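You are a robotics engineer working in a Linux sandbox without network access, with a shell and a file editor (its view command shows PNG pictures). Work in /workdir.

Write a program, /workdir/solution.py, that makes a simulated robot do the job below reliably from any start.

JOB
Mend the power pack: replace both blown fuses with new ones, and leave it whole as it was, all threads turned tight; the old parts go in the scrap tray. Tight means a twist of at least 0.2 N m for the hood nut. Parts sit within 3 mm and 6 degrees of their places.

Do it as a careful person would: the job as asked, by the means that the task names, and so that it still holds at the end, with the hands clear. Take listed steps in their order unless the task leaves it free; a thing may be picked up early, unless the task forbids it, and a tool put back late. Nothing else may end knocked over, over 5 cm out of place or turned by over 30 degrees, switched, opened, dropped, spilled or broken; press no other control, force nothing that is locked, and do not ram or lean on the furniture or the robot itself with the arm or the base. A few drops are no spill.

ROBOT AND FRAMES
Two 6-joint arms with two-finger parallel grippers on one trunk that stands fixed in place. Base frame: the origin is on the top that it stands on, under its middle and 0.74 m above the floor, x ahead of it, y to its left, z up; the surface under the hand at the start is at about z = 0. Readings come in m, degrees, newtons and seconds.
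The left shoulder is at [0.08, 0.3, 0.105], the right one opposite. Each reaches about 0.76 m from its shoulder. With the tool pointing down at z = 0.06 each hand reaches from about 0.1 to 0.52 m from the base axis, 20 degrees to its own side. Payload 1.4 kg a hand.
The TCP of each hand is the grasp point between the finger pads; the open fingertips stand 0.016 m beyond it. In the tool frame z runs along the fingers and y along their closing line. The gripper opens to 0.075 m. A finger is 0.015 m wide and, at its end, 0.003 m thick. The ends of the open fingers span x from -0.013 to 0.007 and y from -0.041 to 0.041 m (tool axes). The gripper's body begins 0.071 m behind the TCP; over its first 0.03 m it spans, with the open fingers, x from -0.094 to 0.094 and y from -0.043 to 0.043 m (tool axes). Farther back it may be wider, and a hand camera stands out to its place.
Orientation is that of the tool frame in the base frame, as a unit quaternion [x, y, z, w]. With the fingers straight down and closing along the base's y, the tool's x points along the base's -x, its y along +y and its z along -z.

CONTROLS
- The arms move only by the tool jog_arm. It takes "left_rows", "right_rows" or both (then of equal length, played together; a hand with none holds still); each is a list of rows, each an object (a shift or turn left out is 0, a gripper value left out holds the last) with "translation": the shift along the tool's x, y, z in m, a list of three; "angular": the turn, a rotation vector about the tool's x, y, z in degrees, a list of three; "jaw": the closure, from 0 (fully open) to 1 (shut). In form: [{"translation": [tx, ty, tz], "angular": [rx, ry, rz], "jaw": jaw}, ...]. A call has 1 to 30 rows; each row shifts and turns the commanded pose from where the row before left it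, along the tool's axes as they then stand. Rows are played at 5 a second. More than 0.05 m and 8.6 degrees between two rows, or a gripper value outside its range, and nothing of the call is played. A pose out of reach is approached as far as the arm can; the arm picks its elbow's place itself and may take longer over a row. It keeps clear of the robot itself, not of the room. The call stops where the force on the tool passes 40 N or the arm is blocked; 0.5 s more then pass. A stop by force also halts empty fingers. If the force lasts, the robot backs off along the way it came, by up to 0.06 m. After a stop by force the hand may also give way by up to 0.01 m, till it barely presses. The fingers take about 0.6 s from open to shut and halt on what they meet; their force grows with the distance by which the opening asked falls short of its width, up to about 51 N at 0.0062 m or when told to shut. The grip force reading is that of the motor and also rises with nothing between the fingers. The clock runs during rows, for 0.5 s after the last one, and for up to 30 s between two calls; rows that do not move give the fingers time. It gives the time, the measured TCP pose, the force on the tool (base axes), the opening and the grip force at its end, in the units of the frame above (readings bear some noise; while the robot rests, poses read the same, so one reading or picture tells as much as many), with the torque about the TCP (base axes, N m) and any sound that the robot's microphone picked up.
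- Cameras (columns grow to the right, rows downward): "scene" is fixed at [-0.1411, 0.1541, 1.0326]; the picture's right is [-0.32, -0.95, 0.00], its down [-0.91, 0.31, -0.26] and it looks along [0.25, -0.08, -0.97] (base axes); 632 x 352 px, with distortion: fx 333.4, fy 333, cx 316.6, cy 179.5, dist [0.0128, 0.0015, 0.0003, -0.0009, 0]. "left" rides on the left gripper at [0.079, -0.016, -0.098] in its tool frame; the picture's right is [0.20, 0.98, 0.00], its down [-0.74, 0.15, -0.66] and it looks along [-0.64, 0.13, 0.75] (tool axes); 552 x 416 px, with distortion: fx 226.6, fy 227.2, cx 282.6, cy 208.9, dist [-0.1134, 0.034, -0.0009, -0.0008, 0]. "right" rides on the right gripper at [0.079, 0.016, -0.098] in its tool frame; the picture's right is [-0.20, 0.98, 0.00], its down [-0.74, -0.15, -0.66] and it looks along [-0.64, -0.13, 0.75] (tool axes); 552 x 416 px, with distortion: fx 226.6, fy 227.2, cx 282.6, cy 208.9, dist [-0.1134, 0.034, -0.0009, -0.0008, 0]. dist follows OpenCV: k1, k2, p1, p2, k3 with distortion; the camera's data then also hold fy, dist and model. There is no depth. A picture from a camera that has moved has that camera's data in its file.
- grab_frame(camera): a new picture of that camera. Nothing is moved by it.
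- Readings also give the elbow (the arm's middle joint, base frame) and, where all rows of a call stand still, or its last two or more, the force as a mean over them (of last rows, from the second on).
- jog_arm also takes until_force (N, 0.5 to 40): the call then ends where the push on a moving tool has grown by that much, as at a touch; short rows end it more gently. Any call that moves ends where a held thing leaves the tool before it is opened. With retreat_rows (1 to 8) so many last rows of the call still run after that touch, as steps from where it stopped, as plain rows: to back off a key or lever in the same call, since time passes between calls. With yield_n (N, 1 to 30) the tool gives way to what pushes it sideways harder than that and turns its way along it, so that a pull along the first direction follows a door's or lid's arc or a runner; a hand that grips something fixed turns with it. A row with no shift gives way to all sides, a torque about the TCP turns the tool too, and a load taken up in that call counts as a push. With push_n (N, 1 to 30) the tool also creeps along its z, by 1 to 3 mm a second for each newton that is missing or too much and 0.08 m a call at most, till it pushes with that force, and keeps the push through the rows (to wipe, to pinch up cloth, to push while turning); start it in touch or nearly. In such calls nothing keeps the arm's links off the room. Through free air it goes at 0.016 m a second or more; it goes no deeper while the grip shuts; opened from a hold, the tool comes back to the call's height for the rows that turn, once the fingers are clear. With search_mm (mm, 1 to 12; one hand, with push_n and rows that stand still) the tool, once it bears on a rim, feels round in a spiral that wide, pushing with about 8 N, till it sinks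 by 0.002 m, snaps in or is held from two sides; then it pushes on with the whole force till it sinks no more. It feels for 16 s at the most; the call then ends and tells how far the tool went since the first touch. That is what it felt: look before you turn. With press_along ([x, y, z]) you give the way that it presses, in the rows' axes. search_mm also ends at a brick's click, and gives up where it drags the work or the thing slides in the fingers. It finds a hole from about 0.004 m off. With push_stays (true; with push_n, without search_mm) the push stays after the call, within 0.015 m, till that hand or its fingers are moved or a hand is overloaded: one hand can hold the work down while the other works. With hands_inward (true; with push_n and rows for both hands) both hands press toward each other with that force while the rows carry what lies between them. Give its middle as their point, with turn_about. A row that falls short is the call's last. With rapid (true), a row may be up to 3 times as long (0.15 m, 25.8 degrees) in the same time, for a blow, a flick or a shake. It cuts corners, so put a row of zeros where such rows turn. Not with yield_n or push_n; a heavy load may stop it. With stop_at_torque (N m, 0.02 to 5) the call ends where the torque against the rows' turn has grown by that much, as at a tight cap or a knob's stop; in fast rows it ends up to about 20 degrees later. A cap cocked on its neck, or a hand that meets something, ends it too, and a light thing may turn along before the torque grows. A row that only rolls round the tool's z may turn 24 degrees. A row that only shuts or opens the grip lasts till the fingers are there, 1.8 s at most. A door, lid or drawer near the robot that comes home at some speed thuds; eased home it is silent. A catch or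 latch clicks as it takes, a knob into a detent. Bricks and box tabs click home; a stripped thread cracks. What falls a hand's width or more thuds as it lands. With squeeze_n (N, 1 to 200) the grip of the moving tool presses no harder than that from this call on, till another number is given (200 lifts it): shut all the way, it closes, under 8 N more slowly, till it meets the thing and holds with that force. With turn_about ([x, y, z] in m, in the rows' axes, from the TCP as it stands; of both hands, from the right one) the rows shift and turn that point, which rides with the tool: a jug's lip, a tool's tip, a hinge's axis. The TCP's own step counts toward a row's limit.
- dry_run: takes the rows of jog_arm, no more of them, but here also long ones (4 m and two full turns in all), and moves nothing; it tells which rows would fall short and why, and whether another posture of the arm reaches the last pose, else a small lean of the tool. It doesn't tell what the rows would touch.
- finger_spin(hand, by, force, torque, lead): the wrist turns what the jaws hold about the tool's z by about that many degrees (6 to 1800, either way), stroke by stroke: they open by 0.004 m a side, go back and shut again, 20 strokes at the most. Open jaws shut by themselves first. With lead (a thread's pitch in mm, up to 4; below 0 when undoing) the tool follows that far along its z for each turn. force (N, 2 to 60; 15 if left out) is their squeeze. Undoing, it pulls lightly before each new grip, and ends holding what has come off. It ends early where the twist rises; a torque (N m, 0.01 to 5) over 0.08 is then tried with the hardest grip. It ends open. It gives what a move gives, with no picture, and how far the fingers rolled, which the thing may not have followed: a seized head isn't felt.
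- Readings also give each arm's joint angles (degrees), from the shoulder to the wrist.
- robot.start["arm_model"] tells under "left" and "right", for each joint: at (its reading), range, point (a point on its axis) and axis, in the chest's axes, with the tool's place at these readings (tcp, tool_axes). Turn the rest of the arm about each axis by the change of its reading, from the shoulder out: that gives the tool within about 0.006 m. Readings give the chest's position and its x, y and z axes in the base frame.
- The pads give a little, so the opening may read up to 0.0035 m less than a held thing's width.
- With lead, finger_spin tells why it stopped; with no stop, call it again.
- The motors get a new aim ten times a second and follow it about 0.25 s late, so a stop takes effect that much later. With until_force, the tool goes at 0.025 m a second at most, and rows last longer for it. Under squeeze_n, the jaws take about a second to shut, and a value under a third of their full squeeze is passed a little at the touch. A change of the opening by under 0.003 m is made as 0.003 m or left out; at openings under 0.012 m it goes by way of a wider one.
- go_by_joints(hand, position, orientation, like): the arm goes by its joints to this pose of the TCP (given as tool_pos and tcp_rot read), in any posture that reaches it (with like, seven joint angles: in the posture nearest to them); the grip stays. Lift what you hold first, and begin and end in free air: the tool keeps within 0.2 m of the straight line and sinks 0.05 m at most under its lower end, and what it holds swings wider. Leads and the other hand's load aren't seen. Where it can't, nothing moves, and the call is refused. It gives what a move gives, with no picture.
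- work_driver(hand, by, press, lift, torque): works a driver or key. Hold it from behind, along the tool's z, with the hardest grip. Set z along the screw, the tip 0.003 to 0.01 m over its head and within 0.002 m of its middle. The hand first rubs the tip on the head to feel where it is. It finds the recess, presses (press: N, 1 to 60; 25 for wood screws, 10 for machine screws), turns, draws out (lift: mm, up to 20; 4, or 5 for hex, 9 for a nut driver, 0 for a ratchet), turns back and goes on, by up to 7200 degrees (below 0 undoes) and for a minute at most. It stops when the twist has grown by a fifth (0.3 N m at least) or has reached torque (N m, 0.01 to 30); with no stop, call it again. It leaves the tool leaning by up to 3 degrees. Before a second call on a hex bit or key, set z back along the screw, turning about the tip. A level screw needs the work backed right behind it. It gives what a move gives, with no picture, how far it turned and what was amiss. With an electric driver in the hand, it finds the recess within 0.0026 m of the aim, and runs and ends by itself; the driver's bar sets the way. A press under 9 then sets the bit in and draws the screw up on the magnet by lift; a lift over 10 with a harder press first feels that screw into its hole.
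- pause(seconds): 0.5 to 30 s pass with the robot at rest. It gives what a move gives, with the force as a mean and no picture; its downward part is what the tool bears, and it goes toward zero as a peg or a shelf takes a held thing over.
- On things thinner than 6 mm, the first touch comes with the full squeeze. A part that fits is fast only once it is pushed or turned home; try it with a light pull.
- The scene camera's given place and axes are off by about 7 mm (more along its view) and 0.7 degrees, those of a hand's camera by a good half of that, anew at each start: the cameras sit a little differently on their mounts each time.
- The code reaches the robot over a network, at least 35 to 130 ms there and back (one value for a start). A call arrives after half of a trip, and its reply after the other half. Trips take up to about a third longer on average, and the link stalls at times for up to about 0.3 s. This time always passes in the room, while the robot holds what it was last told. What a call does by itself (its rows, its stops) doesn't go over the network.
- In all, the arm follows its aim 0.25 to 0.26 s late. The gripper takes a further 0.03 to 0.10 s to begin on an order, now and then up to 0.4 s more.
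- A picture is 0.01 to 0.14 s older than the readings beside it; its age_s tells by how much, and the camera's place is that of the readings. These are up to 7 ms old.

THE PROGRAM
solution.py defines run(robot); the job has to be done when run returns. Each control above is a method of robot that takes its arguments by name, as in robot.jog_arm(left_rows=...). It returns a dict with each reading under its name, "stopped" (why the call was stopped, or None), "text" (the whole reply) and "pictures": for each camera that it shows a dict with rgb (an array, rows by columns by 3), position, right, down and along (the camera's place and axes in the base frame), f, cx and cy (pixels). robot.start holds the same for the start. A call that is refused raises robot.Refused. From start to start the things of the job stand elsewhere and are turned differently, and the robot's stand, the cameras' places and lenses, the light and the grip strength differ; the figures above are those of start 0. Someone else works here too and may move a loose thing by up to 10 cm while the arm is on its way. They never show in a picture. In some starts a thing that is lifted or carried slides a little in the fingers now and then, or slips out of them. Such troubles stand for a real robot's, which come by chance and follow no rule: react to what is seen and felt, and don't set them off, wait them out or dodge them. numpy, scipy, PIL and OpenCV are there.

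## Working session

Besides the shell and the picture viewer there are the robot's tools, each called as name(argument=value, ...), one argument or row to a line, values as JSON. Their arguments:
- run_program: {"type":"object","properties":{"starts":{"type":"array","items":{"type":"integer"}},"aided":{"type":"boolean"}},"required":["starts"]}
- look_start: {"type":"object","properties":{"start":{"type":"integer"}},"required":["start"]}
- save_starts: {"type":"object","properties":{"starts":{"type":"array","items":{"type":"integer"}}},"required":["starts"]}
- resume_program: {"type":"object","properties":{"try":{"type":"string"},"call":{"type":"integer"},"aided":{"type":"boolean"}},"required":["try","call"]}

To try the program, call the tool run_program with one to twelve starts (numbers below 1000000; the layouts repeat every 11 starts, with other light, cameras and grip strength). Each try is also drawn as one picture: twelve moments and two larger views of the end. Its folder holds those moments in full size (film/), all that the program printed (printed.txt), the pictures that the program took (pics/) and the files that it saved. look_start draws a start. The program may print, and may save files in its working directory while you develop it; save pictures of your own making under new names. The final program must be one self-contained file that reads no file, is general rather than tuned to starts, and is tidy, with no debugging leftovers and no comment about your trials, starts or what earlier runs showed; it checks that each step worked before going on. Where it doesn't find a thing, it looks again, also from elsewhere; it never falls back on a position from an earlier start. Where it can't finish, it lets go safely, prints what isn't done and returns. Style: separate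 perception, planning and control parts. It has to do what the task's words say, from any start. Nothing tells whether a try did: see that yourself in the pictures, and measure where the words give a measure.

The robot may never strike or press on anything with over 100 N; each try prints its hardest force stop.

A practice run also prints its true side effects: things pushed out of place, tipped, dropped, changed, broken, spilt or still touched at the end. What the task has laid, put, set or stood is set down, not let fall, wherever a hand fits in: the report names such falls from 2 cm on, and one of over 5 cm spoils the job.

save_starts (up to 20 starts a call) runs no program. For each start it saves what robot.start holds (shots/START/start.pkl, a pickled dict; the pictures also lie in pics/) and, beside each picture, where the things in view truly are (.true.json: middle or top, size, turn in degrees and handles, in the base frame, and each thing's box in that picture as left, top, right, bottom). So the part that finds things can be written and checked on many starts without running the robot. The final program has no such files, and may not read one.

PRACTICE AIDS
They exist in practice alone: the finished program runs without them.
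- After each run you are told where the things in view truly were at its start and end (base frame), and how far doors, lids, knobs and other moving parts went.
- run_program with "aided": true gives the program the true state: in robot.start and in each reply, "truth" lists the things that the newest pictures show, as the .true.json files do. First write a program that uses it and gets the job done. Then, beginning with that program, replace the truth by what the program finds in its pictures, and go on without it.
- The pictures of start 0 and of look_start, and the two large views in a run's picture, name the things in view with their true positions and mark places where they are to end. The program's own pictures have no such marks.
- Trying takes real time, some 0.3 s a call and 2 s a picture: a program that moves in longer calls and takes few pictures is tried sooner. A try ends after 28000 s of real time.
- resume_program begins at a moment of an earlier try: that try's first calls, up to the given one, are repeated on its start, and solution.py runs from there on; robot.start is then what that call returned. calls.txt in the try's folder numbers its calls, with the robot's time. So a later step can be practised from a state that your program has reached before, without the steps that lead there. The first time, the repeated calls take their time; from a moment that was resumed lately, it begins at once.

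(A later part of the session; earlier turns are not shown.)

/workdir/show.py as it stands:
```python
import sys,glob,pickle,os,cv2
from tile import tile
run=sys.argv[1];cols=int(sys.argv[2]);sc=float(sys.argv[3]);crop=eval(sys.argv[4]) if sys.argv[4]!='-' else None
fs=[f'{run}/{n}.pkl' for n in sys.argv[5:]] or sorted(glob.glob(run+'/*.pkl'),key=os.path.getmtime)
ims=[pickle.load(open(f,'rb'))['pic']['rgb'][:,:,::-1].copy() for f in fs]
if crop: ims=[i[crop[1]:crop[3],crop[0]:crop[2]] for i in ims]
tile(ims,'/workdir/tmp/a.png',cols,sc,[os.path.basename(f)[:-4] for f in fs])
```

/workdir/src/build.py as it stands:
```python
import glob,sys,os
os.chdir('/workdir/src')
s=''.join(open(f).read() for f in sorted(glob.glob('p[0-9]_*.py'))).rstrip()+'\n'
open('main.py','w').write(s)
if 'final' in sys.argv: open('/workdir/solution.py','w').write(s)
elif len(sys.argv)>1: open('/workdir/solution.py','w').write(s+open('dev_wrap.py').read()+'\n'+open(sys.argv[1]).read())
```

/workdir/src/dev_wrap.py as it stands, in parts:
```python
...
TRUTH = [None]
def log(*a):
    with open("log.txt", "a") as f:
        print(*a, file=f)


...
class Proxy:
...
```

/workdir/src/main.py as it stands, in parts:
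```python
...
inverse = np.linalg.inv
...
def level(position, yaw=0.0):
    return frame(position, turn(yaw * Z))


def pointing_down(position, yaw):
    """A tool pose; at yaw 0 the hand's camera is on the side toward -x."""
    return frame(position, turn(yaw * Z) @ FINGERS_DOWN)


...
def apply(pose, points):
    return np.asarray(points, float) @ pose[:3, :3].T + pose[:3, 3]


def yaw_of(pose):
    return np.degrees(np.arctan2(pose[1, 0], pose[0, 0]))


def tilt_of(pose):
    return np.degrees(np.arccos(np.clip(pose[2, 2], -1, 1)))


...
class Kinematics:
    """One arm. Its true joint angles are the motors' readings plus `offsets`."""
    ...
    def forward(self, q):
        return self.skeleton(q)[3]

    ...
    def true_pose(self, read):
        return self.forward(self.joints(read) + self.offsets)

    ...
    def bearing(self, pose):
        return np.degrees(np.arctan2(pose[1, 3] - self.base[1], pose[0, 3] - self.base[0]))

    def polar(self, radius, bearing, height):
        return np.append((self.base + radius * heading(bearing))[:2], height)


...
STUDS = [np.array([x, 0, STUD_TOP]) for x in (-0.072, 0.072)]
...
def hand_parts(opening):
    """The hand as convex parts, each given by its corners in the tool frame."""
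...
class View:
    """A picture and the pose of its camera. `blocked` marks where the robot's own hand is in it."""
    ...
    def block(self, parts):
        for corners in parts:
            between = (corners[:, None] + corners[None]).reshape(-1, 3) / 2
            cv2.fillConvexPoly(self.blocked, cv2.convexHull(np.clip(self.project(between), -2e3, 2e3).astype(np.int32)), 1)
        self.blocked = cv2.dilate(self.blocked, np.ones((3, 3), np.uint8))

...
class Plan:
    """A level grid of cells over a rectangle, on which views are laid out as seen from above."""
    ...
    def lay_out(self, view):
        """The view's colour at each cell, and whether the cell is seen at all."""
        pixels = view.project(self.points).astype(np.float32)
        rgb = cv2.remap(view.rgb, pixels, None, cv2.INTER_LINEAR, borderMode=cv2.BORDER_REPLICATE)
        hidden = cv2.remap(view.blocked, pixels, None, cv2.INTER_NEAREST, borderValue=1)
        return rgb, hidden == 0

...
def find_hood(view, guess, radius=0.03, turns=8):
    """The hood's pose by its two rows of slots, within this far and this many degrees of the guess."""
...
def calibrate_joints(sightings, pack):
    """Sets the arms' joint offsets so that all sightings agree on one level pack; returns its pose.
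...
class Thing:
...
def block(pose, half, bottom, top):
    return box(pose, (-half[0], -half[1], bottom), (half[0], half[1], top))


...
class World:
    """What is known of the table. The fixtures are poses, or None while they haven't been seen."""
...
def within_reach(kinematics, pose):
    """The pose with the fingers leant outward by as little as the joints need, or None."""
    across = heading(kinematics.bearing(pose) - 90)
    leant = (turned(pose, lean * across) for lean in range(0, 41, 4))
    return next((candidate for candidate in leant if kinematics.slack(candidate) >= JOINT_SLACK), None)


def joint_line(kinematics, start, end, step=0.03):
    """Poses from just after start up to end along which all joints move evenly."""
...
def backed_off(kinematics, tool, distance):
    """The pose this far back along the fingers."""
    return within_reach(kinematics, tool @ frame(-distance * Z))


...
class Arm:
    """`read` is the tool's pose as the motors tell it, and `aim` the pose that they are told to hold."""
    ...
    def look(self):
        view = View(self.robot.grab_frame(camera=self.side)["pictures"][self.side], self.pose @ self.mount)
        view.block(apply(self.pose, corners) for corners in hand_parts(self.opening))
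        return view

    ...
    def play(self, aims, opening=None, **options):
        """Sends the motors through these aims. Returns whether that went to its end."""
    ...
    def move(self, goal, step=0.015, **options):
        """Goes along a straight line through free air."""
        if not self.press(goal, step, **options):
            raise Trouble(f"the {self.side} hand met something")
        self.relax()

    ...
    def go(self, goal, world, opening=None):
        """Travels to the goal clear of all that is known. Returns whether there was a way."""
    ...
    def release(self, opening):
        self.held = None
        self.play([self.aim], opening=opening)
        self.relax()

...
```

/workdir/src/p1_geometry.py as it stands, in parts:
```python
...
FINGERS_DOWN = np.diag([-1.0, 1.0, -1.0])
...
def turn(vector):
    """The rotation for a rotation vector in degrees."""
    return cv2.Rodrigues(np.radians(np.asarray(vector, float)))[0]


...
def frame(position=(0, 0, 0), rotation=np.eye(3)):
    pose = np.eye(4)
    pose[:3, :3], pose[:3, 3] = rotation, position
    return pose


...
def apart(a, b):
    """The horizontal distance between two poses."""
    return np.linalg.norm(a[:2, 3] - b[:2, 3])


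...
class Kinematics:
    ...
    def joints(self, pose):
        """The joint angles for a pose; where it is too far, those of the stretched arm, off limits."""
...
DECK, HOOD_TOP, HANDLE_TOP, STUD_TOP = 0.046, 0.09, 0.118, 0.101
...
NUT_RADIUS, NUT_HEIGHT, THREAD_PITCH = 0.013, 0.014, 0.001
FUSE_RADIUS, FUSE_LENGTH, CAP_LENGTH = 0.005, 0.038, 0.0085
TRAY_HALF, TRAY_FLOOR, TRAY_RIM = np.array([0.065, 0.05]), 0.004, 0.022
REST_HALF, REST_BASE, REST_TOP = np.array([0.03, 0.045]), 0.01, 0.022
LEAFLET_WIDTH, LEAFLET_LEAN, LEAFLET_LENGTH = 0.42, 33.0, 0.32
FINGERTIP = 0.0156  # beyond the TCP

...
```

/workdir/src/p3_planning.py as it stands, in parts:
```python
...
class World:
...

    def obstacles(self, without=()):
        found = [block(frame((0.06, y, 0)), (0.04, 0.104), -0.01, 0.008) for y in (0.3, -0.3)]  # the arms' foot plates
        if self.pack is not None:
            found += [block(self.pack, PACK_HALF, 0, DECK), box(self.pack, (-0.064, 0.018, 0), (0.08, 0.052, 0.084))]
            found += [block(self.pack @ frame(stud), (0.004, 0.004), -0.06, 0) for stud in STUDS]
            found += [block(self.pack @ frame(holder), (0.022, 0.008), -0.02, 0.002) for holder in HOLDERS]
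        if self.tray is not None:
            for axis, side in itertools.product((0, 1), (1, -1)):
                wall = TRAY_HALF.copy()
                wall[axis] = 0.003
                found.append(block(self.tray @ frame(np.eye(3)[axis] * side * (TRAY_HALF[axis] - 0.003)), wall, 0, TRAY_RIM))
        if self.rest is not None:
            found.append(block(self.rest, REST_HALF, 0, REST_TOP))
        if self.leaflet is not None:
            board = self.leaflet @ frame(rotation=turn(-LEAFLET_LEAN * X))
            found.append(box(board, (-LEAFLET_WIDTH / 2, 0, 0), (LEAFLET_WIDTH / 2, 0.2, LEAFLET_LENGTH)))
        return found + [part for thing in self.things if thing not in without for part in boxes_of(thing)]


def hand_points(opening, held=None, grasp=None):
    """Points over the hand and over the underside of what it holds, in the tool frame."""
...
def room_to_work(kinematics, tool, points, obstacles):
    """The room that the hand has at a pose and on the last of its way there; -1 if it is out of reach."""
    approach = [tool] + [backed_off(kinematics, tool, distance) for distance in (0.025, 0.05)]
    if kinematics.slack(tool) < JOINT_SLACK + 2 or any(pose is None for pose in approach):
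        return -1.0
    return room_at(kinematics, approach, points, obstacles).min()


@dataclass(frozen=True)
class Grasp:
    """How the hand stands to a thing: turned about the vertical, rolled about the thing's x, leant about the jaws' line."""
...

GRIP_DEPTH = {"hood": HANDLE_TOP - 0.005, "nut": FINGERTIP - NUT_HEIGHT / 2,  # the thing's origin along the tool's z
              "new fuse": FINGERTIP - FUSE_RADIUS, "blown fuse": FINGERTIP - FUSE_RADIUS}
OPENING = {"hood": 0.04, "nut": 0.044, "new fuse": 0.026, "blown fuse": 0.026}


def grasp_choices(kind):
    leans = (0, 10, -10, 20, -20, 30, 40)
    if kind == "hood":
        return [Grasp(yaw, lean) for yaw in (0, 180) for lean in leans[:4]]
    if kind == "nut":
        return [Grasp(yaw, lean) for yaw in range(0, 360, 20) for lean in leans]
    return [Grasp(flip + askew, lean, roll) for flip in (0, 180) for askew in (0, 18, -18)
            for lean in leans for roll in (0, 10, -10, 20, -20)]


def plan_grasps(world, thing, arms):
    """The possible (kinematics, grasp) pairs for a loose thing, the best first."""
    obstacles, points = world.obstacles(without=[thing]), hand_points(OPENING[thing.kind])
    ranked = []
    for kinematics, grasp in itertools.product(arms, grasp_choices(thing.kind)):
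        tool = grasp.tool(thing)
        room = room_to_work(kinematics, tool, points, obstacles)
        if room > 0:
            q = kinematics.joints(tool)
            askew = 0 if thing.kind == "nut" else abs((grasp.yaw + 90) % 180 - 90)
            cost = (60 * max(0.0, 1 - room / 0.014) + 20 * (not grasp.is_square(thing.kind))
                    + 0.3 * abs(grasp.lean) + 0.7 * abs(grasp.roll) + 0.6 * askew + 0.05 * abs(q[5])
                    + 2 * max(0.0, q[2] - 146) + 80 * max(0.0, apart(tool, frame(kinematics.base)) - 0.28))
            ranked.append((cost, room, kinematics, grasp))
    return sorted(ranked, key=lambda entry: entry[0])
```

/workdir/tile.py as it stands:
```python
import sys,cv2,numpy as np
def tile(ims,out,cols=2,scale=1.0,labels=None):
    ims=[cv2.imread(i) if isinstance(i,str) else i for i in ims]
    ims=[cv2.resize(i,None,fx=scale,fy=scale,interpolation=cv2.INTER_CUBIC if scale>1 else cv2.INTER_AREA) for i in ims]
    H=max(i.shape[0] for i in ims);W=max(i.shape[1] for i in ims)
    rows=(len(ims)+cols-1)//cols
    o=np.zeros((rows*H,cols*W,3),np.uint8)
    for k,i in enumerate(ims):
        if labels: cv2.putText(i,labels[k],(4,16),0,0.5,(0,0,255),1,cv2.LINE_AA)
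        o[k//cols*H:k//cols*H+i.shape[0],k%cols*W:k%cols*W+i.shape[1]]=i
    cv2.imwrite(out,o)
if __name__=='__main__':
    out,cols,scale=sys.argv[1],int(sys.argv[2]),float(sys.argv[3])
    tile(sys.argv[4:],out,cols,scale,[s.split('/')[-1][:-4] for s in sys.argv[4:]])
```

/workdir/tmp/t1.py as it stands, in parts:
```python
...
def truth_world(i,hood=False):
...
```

View /workdir/tmp/a.png

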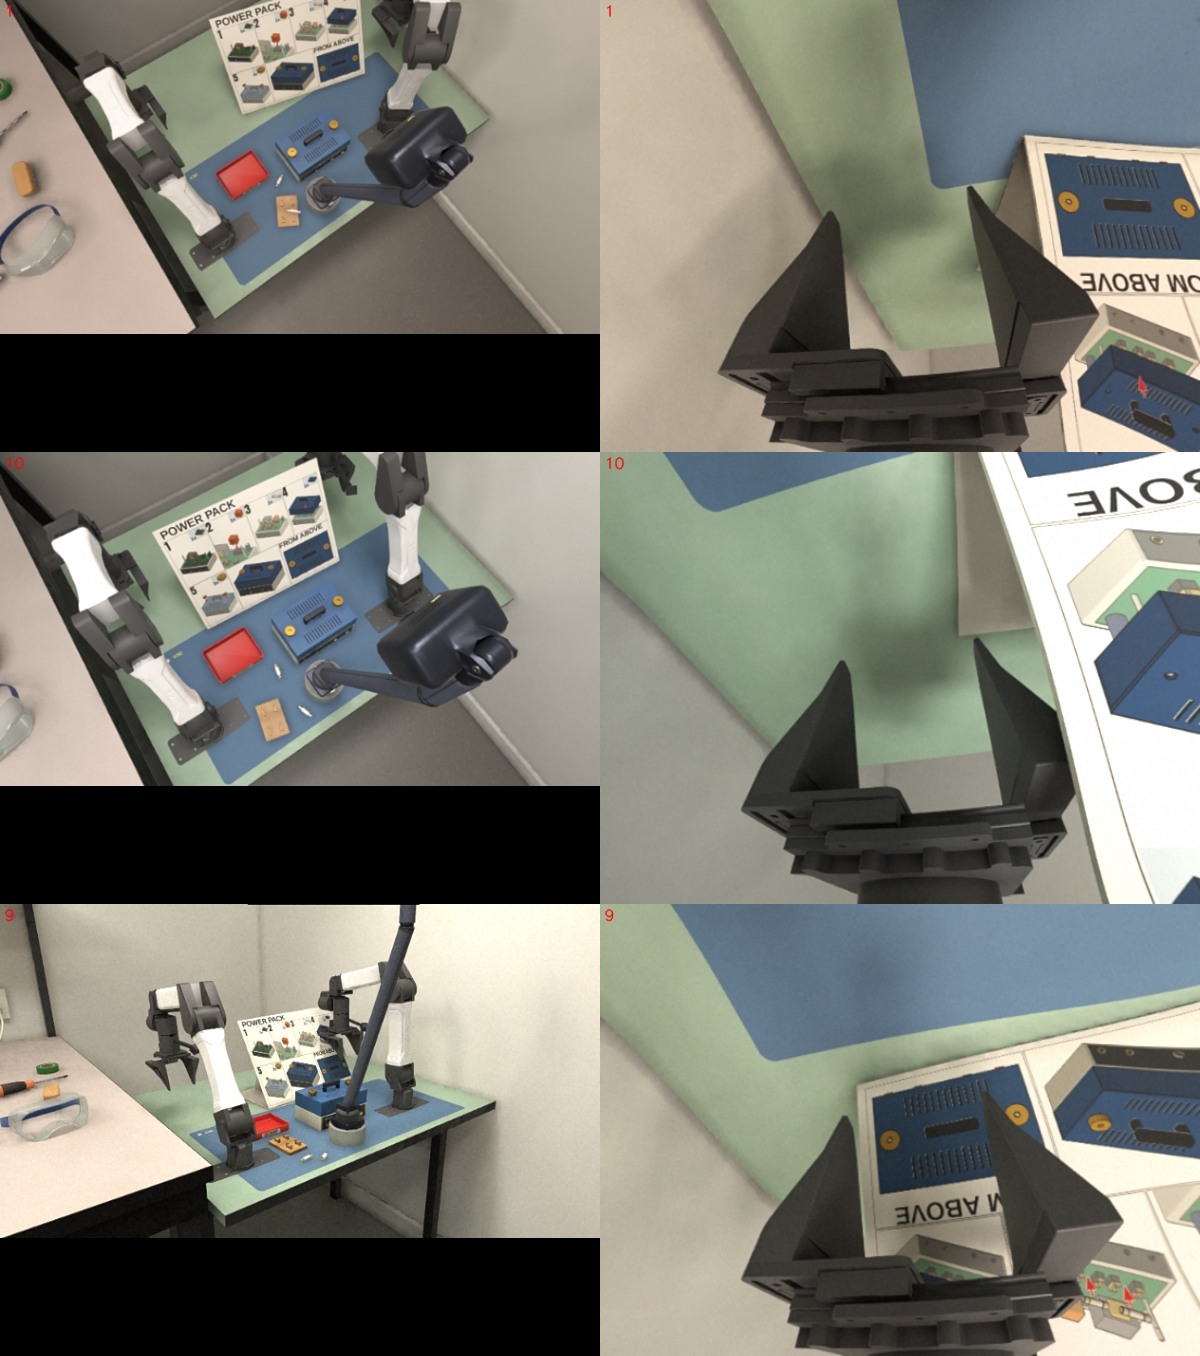

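```bash
cd /workdir; python3 show.py runs/028_start1 4 0.72 -
```

```text
(no output)
```

View /workdir/tmp/a.png

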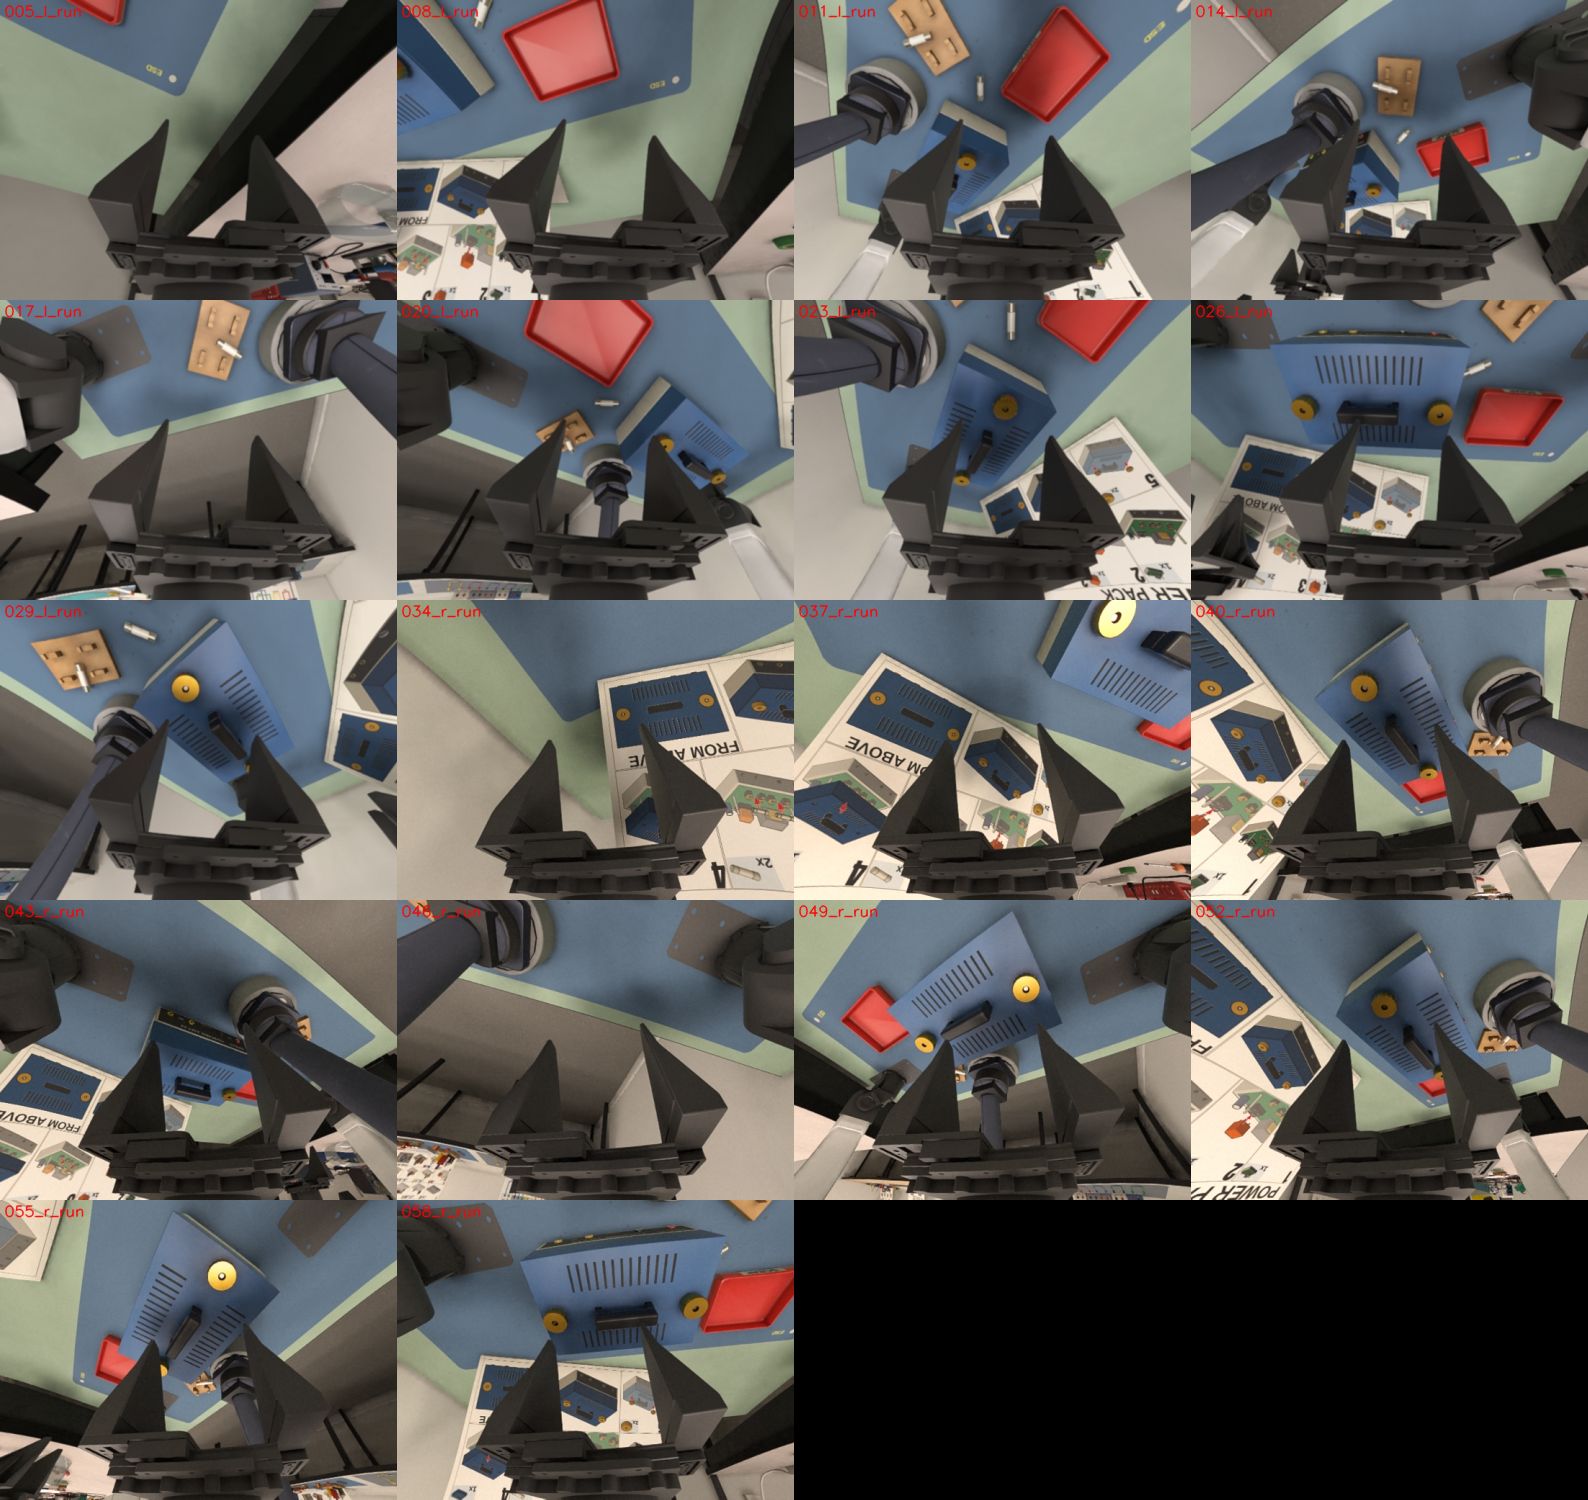

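```bash
cd /workdir; cat > tmp/ld.py <<'EOF'
import sys,time,json,glob,pickle,os; sys.path.insert(0,'/workdir/src'); sys.path.insert(0,'/workdir')
from main import *
from tile import tile
np.set_printoptions(precision=4,suppress=True,linewidth=170)
def P(pose):
    if pose is None: return "None"
    return "(%.1f %.1f %.1f | yaw %.1f tilt %.1f)" % (*(pose[:3, 3] * 1e3), yaw_of(pose), min(tilt_of(pose), 180 - tilt_of(pose)))
def load(f,offsets=None):
    d=pickle.load(open(f,'rb'));k=Kinematics(d['side']);k.offsets=d['offsets'] if offsets is None else offsets[d['side']]
    pose=k.true_pose(d['read']);v=View(d['pic'],pose@d['mount']);v.block(apply(pose,c) for c in hand_parts(d['opening']))
    v.d=d;v.tool=pose;v.name=os.path.basename(f)[:-4];v.truth=d['truth'];return v
def survey_views(run,cal=True):
    pack,off=pickle.load(open(run+'/calib.p','rb'))
    return pack,[load(f,off if cal else {'left':np.zeros(6),'right':np.zeros(6)}) for f in sorted(glob.glob(run+'/*_run.pkl'))]
def bgr(rgb): return np.clip(rgb,0,255).astype(np.uint8)[:,:,::-1].copy()
def truth(v,name):
    return [level(t['centre'],t['yaw']) for t in v.truth if t['name']==name and 'centre' in t]
EOF
cat > tmp/t6.py <<'EOF'
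from ld import *
pack,vs=survey_views('/workdir/runs/028_start1')
ims=[]
for n in (2,3,4,8):
  v=vs[n]
  for z in (0.01,0.022):
    R=level((0.025,0.108,0),-120)
    pl=Plan((-0.06,-0.06),(0.06,0.06),z,0.0003);pl.points=apply(R,pl.points)
    im=bgr(pl.lay_out(v)[0])[::-1].copy()
    for k in range(0,400,33): im[k,::4]=255; im[::4,k]=255
    ims.append(im)
tile(ims,'/workdir/tmp/a.png',4,1.0,[str(i) for i in range(8)])
print(P(pack))
EOF
cd tmp; python3 t6.py
```

```text
(141.5 -59.1 0.0 | yaw -89.3 tilt 0.0)
```

View /workdir/tmp/a.png

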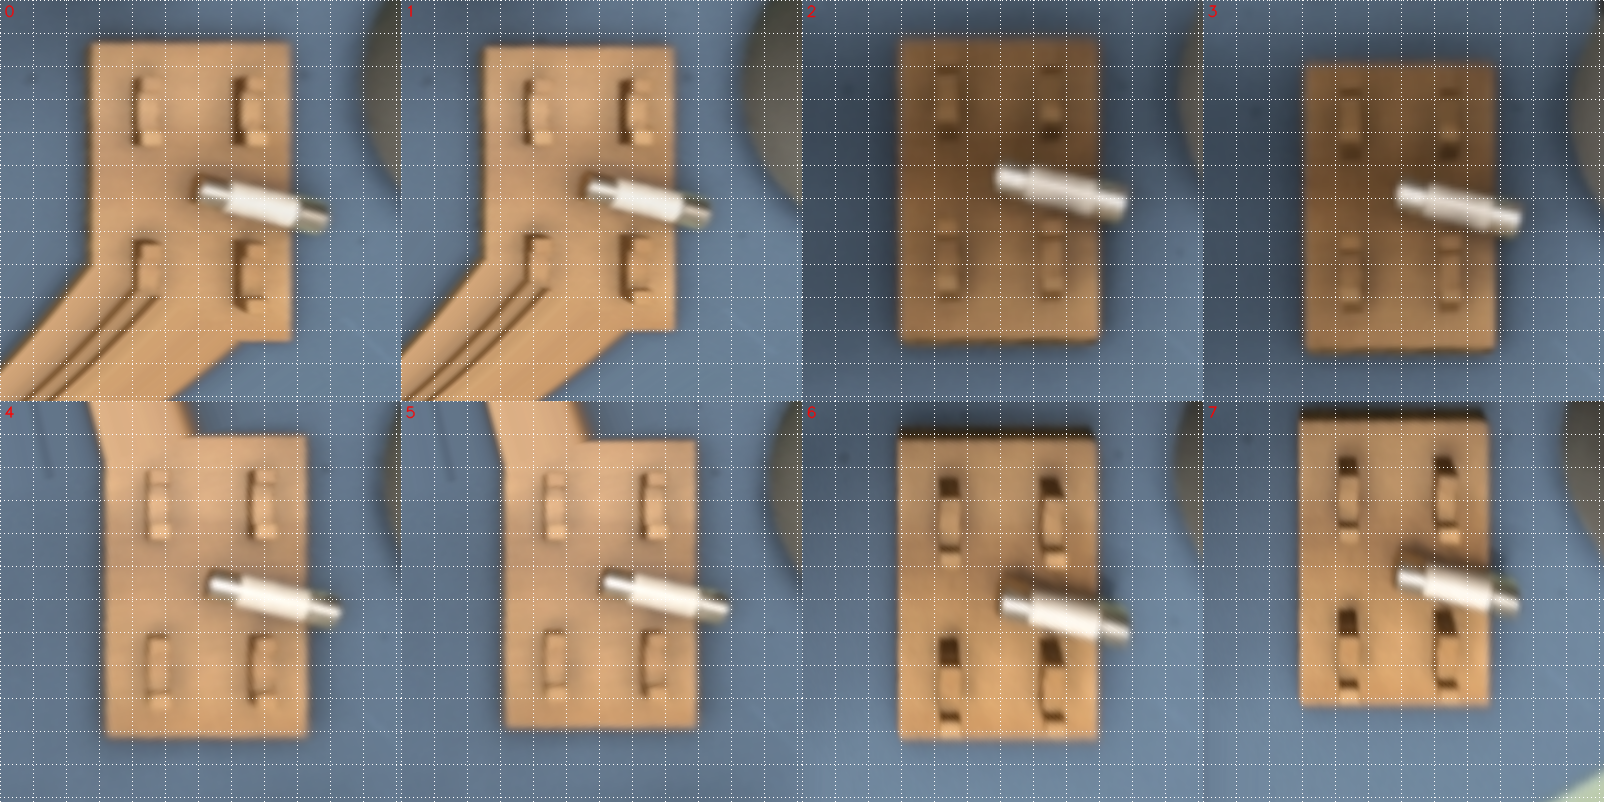

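```bash
cd /workdir; python3 - <<'EOF'
import re
p='src/p1_geometry.py';s=open(p).read()
s=s.replace("""REST_HALF, REST_BASE, REST_TOP = np.array([0.03, 0.045]), 0.01, 0.022
""","""REST_HALF, REST_BASE, REST_TOP = np.array([0.03, 0.045]), 0.01, 0.022
CRADLES = [np.array([x, y, 0]) for x in (-0.015, 0.015) for y in (-0.024, 0.024)]  # on the fuse rest
""")
open(p,'w').write(s)
p='src/p3_planning.py';s=open(p).read()
s=s.replace("""            found.append(block(self.rest, REST_HALF, 0, REST_TOP))
""","""            found += [block(self.rest @ frame(cradle), (0.003, 0.01), 0, REST_TOP) for cradle in CRADLES]
            if floor < REST_BASE / 2:
                found.append(block(self.rest, REST_HALF, 0, REST_BASE))
""")
s=s.replace("""    def obstacles(self, without=()):
""","""    def obstacles(self, without=(), floor=0.0):
        \"\"\"All that a hand working on a surface at this height has to keep off.\"\"\"
""")
i=s.index('@dataclass(frozen=True)\nclass Grasp')
s=s[:i]+'''GRIP_DEPTH = {"hood": HANDLE_TOP - 0.005, "nut": FINGERTIP - NUT_HEIGHT / 2,  # the thing's origin along the tool's z
              "new fuse": FINGERTIP - FUSE_RADIUS, "blown fuse": FINGERTIP - FUSE_RADIUS}


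@dataclass(frozen=True)
class Grasp:
    """How the hand stands to a thing: turned about the vertical, leant about the jaws' line and rolled across it."""
    width: float  # of the thing between the pads
    gap: float  # beside each open finger
    yaw: float
    lean: float = 0.0
    roll: float = 0.0

    @property
    def opening(self):
        return self.width + 2 * self.gap

    def tool(self, thing):
        """The tool's pose for this grasp of the thing where it is."""
        rotation = turn((yaw_of(thing.pose) + self.yaw) * Z) @ turn(self.roll * X) @ turn(-self.lean * Y) @ FINGERS_DOWN
        between_pads = np.array([-0.002 + 0.007 * np.sin(np.radians(self.lean)), 0, GRIP_DEPTH[thing.kind]])
        return frame(thing.pose[:3, 3] - rotation @ between_pads, rotation)

    def is_square(self, kind):
        """Whether the thing can be mounted straight from this grasp."""
        return kind == "hood" or self.lean == 0 and (kind == "nut" or self.yaw % 180 == 0 and abs(self.roll) <= 10)


def grasp_choices(kind):
    leans, rolls = (0, 10, -10, 20, -20, 30, 40), (0, 10, -10, 20, -20)
    if kind == "hood":
        return [Grasp(HANDLE_WIDTH, 0.012, yaw, lean) for yaw in (0, 180) for lean in leans[:4]]
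    if kind == "nut":
        return [Grasp(2 * NUT_RADIUS, 0.008, yaw, lean) for yaw in range(0, 360, 20) for lean in leans]
    across = [Grasp(2 * FUSE_RADIUS, gap, flip + askew, lean, roll) for flip in (0, 180) for lean in leans for roll in rolls
              for gap, askew in ((0.007, 0), (0.004, 0), (0.008, 18), (0.008, -18))]
    return across + [Grasp(FUSE_LENGTH, 0.005, yaw, lean) for yaw in (90, 270) for lean in leans]


def plan_grasps(world, thing, arms):
    """The possible (kinematics, grasp) pairs for a loose thing, the best first."""
    obstacles = world.obstacles(without=[thing], floor=thing.pose[2, 3] - HEIGHT_AT_REST[thing.kind])
    choices = grasp_choices(thing.kind)
    hands = {opening: hand_points(opening) for opening in {grasp.opening for grasp in choices}}
    ranked = []
    for kinematics, grasp in itertools.product(arms, choices):
        tool = grasp.tool(thing)
        room = room_to_work(kinematics, tool, hands[grasp.opening], obstacles)
        if room > 0:
            q = kinematics.joints(tool)
            askew = 0 if thing.kind == "nut" else abs((grasp.yaw + 45) % 90 - 45)
            cost = (60 * max(0.0, 1 - room / 0.012) + 20 * (not grasp.is_square(thing.kind)) + 5e3 * max(0.0, 0.007 - grasp.gap)
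                    + 0.3 * abs(grasp.lean) + 0.7 * abs(grasp.roll) + 0.6 * askew + 0.05 * abs(q[5])
                    + 2 * max(0.0, q[2] - 146) + 80 * max(0.0, apart(tool, frame(kinematics.base)) - 0.28))
            ranked.append((cost, room, kinematics, grasp))
    return sorted(ranked, key=lambda entry: entry[0])


'''
open(p,'w').write(s)
p='src/p1_geometry.py';s=open(p).read()
s=s.replace("FINGERTIP = 0.0156","""HANDLE_WIDTH = 0.015
HEIGHT_AT_REST = {"hood": -DECK, "nut": NUT_HEIGHT / 2, "new fuse": FUSE_RADIUS, "blown fuse": FUSE_RADIUS}  # of the origin
FINGERTIP = 0.0156""")
open(p,'w').write(s)
EOF
python3 src/build.py; cat > tmp/t3.py <<'EOF'
from t1 import *
K={s:Kinematics(s) for s in ('left','right')}
for i in range(11):
    w=truth_world(i)
    for f in list(w.things):
        t=time.time();r=plan_grasps(w,f,K.values())
        print(i,f.pose[:3,3],len(r),'%.1fs'%(time.time()-t),[(round(c),round(ro*1e3),k.sign,g.gap*1e3,g.yaw,g.lean,g.roll) for c,ro,k,g in r[:3]])
EOF
cd tmp; python3 t3.py
```

```text
0 [0.    0.119 0.005] 97 0.8s [(35, 15, 1, 5.0, 270, -10, 0.0), (38, 14, 1, 5.0, 270, -20, 0.0), (45, 13, -1, 5.0, 90, 0, 0.0)]
0 [ 0.125 -0.19   0.005] 91 0.8s [(30, 9, -1, 7.0, 180, 0, -10), (35, 11, -1, 4.0, 180, 0, -10), (40, 8, -1, 7.0, 180, 0, 0)]
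1 [0.013 0.094 0.015] 7 0.8s [(76, 5, -1, 5.0, 90, 0, 0.0), (78, 5, -1, 5.0, 90, 10, 0.0), (78, 4, 1, 5.0, 90, -10, 0.0)]
1 [0.114 0.076 0.005] 109 0.8s [(10, 14, -1, 7.0, 180, 0, 0), (25, 14, -1, 4.0, 180, 0, 0), (25, 10, -1, 7.0, 180, 0, 10)]
2 [0.126 0.053 0.005] 100 1.0s [(46, 10, -1, 5.0, 90, 0, 0.0), (48, 4, 1, 7.0, 0, 0, -10), (49, 7, 1, 4.0, 0, 0, -10)]
2 [ 0.265 -0.063  0.005] 184 0.9s [(3, 27, -1, 7.0, 180, 0, 0), (10, 20, -1, 7.0, 180, 0, -10), (10, 33, -1, 7.0, 180, 0, 10)]
3 [ 0.245 -0.027  0.005] 165 0.9s [(4, 17, -1, 7.0, 180, 0, 0), (11, 29, -1, 7.0, 180, 0, 10), (19, 17, -1, 4.0, 180, 0, 0)]
3 [-0.022  0.178  0.005] 132 0.8s [(26, 18, 1, 7.0, 0, -20, 0), (33, 19, 1, 7.0, 0, -20, 10), (34, 18, 1, 7.0, 0, -20, -10)]
4 [0.218 0.065 0.005] 191 0.9s [(28, 7, 1, 7.0, 180, 0, 0), (28, 10, 1, 4.0, 180, 0, 0), (37, 7, 1, 7.0, 180, 0, 10)]
4 [ 0.039 -0.117  0.005] 154 0.9s [(14, 17, 1, 7.0, 0, 0, 0), (15, 10, -1, 7.0, 0, 0, 0), (21, 20, 1, 7.0, 0, 0, 10)]
5 [0.105 0.092 0.005] 252 0.9s [(38, 6, 1, 7.0, 0, 0, 0), (38, 7, 1, 7.0, 0, 0, -10), (38, 8, 1, 4.0, 0, 0, 0)]
5 [-0.012  0.201  0.005] 115 0.8s [(9, 17, 1, 7.0, 180, 0, 10), (14, 10, 1, 7.0, 180, 0, 0), (24, 19, 1, 4.0, 180, 0, 10)]
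6 [0.    0.2   0.005] 120 0.8s [(45, 5, 1, 7.0, 180, 0, 10), (49, 7, 1, 4.0, 180, 0, 10), (55, 3, 1, 7.0, 180, 0, 0)]
6 [0.1   0.066 0.005] 127 0.9s [(17, 16, -1, 7.0, 0, 0, 10), (25, 9, -1, 7.0, 0, 0, 0), (30, 11, -1, 4.0, 0, 0, 0)]
7 [ 0.255 -0.035  0.005] 86 0.9s [(13, 12, -1, 7.0, 0, 0, -10), (20, 12, 1, 7.0, 0, 0, -10), (27, 12, -1, 4.0, 0, 0, -10)]
7 [0.092 0.106 0.005] 92 0.8s [(30, 8, -1, 7.0, 0, 0, 0), (35, 10, 1, 7.0, 180, 10, 0), (37, 11, 1, 8.0, 198, 10, 0)]
8 [ 0.249 -0.067  0.005] 153 1.0s [(6, 27, -1, 7.0, 180, 0, 0), (12, 27, 1, 7.0, 180, 0, 0), (13, 19, -1, 7.0, 180, 0, 10)]
8 [-0.037  0.131  0.005] 145 0.9s [(29, 33, 1, 7.0, 0, 20, 0), (30, 10, -1, 7.0, 180, 0, 10), (32, 37, 1, 5.0, 270, 0, 0.0)]
9 [-0.024  0.161  0.005] 133 0.8s [(15, 11, 1, 7.0, 180, 0, 10), (24, 13, 1, 4.0, 180, 0, 10), (25, 15, 1, 7.0, 180, 10, 0)]
9 [-0.045  0.121  0.005] 138 0.9s [(31, 11, 1, 7.0, 180, -10, 0), (31, 21, 1, 5.0, 270, 0, 0.0), (34, 20, 1, 5.0, 270, -10, 0.0)]
10 [0.09  0.081 0.005] 223 1.0s [(5, 16, 1, 7.0, 0, 0, 0), (10, 16, 1, 7.0, 180, 0, -10), (12, 17, -1, 7.0, 0, 0, 0)]
10 [-0.034  0.08   0.005] 165 1.0s [(9, 15, 1, 7.0, 0, 0, 10), (20, 16, -1, 7.0, 180, 0, -10), (21, 15, -1, 7.0, 0, 0, 10)]
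```

```bash
cd /workdir; cat > src/x_survey.py <<'EOF'
def truth_world(seen):
    w = World()
    for (n, c), o in seen.items():
        Q = level((c[0], c[1], 0), o['yaw'])
        if n == 'scrap tray': w.tray = Q
        if n == 'fuse rest': w.rest = Q
        if n == 'power pack leaflet': w.leaflet = Q @ frame((0, -0.096, 0))
        if n == 'new fuse': w.things.append(Thing('new fuse', level(c, o['yaw'])))
    return w

def run(robot):
    robot = Proxy(robot)
    arms = [Arm(robot, s) for s in ("left", "right")]
    world = World()
    seen = {}
    def note():
        for o in TRUTH[0]:
            if 'centre' in o: seen[(o['name'], tuple(o['centre']))] = o
    def station(arm, b, r, spin):
        k = arm.kinematics
        return within_reach(k, pointing_down(k.polar(r, -k.sign * b, 0.16), -k.sign * (b + spin)))
    for arm in arms:
        k = arm.kinematics
        outward = max(k.sign * k.bearing(arm.pose), 15)
        q = k.joints(arm.pose); q[0] = -outward
        arm.release(0.02)
        arm.play(joint_line(k, arm.pose, k.forward(q)))
        arm.move(station(arm, -outward, 0.2, 0), step=0.02)
    pack = level((0.135, -0.06, 0), -90)
    sightings = []
    for arm in arms:
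        k = arm.kinematics
        for b, r, spin in [(-15, 0.2, 0), (30, 0.21, 0), (105, 0.18, -65), (70, 0.21, 0), (70, 0.21, 90)]:
            log("go", arm.go(station(arm, b, r, spin), world, 0.075))
            arm.look(); note()
        world.pack = pack
        stud = min((pack @ frame(s) for s in STUDS), key=lambda s: apart(s, frame(k.base)))
        for share, spin, z in [(0.5, 65, 0.155), (1, 0, 0.16), (0.5, -65, 0.155)]:
            at = frame(np.append(pack[:2, 3] + share * (stud[:2, 3] - pack[:2, 3]), z))
            log("go", arm.go(within_reach(k, pointing_down(at[:3, 3], k.bearing(at) - k.sign * spin)), world))
            hood = find_hood(arm.look(), pack); note()
            if hood is not None:
                sightings.append((k, arm.read, inverse(hood) @ arm.pose))
        arm.go(station(arm, -15, 0.2, 0), world)
    true_pack = pack
    pack = calibrate_joints(sightings, pack)
    for k, read, on in sightings:
        log(k.sign, P(k.true_pose(read) @ inverse(on)))
    log([a.kinematics.offsets for a in arms])
    pickle.dump((pack, {a.side: a.kinematics.offsets for a in arms}), open("calib.p", "wb"))
    world = truth_world(seen); world.pack = pack
    world.things.append(Thing("hood", pack))
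    def close(arm):
        arm.look()
    for fuse in [t for t in world.things if t.kind == "new fuse"]:
        for cost, room, k, grasp in plan_grasps(world, fuse, [a.kinematics for a in arms])[:3]:
            arm = next(a for a in arms if a.kinematics is k)
            tool = grasp.tool(fuse)
            log("grasp", cost, room, arm.side, grasp)
            if arm.go(backed_off(k, tool, 0.05), world, grasp.opening):
                close(arm)
                arm.move(backed_off(k, tool, 0.03)); close(arm)
                log("back", arm.go(station(arm, -15, 0.2, 0), world))
                break
EOF
python3 src/build.py x_survey.py
```

```text
(no output)
```

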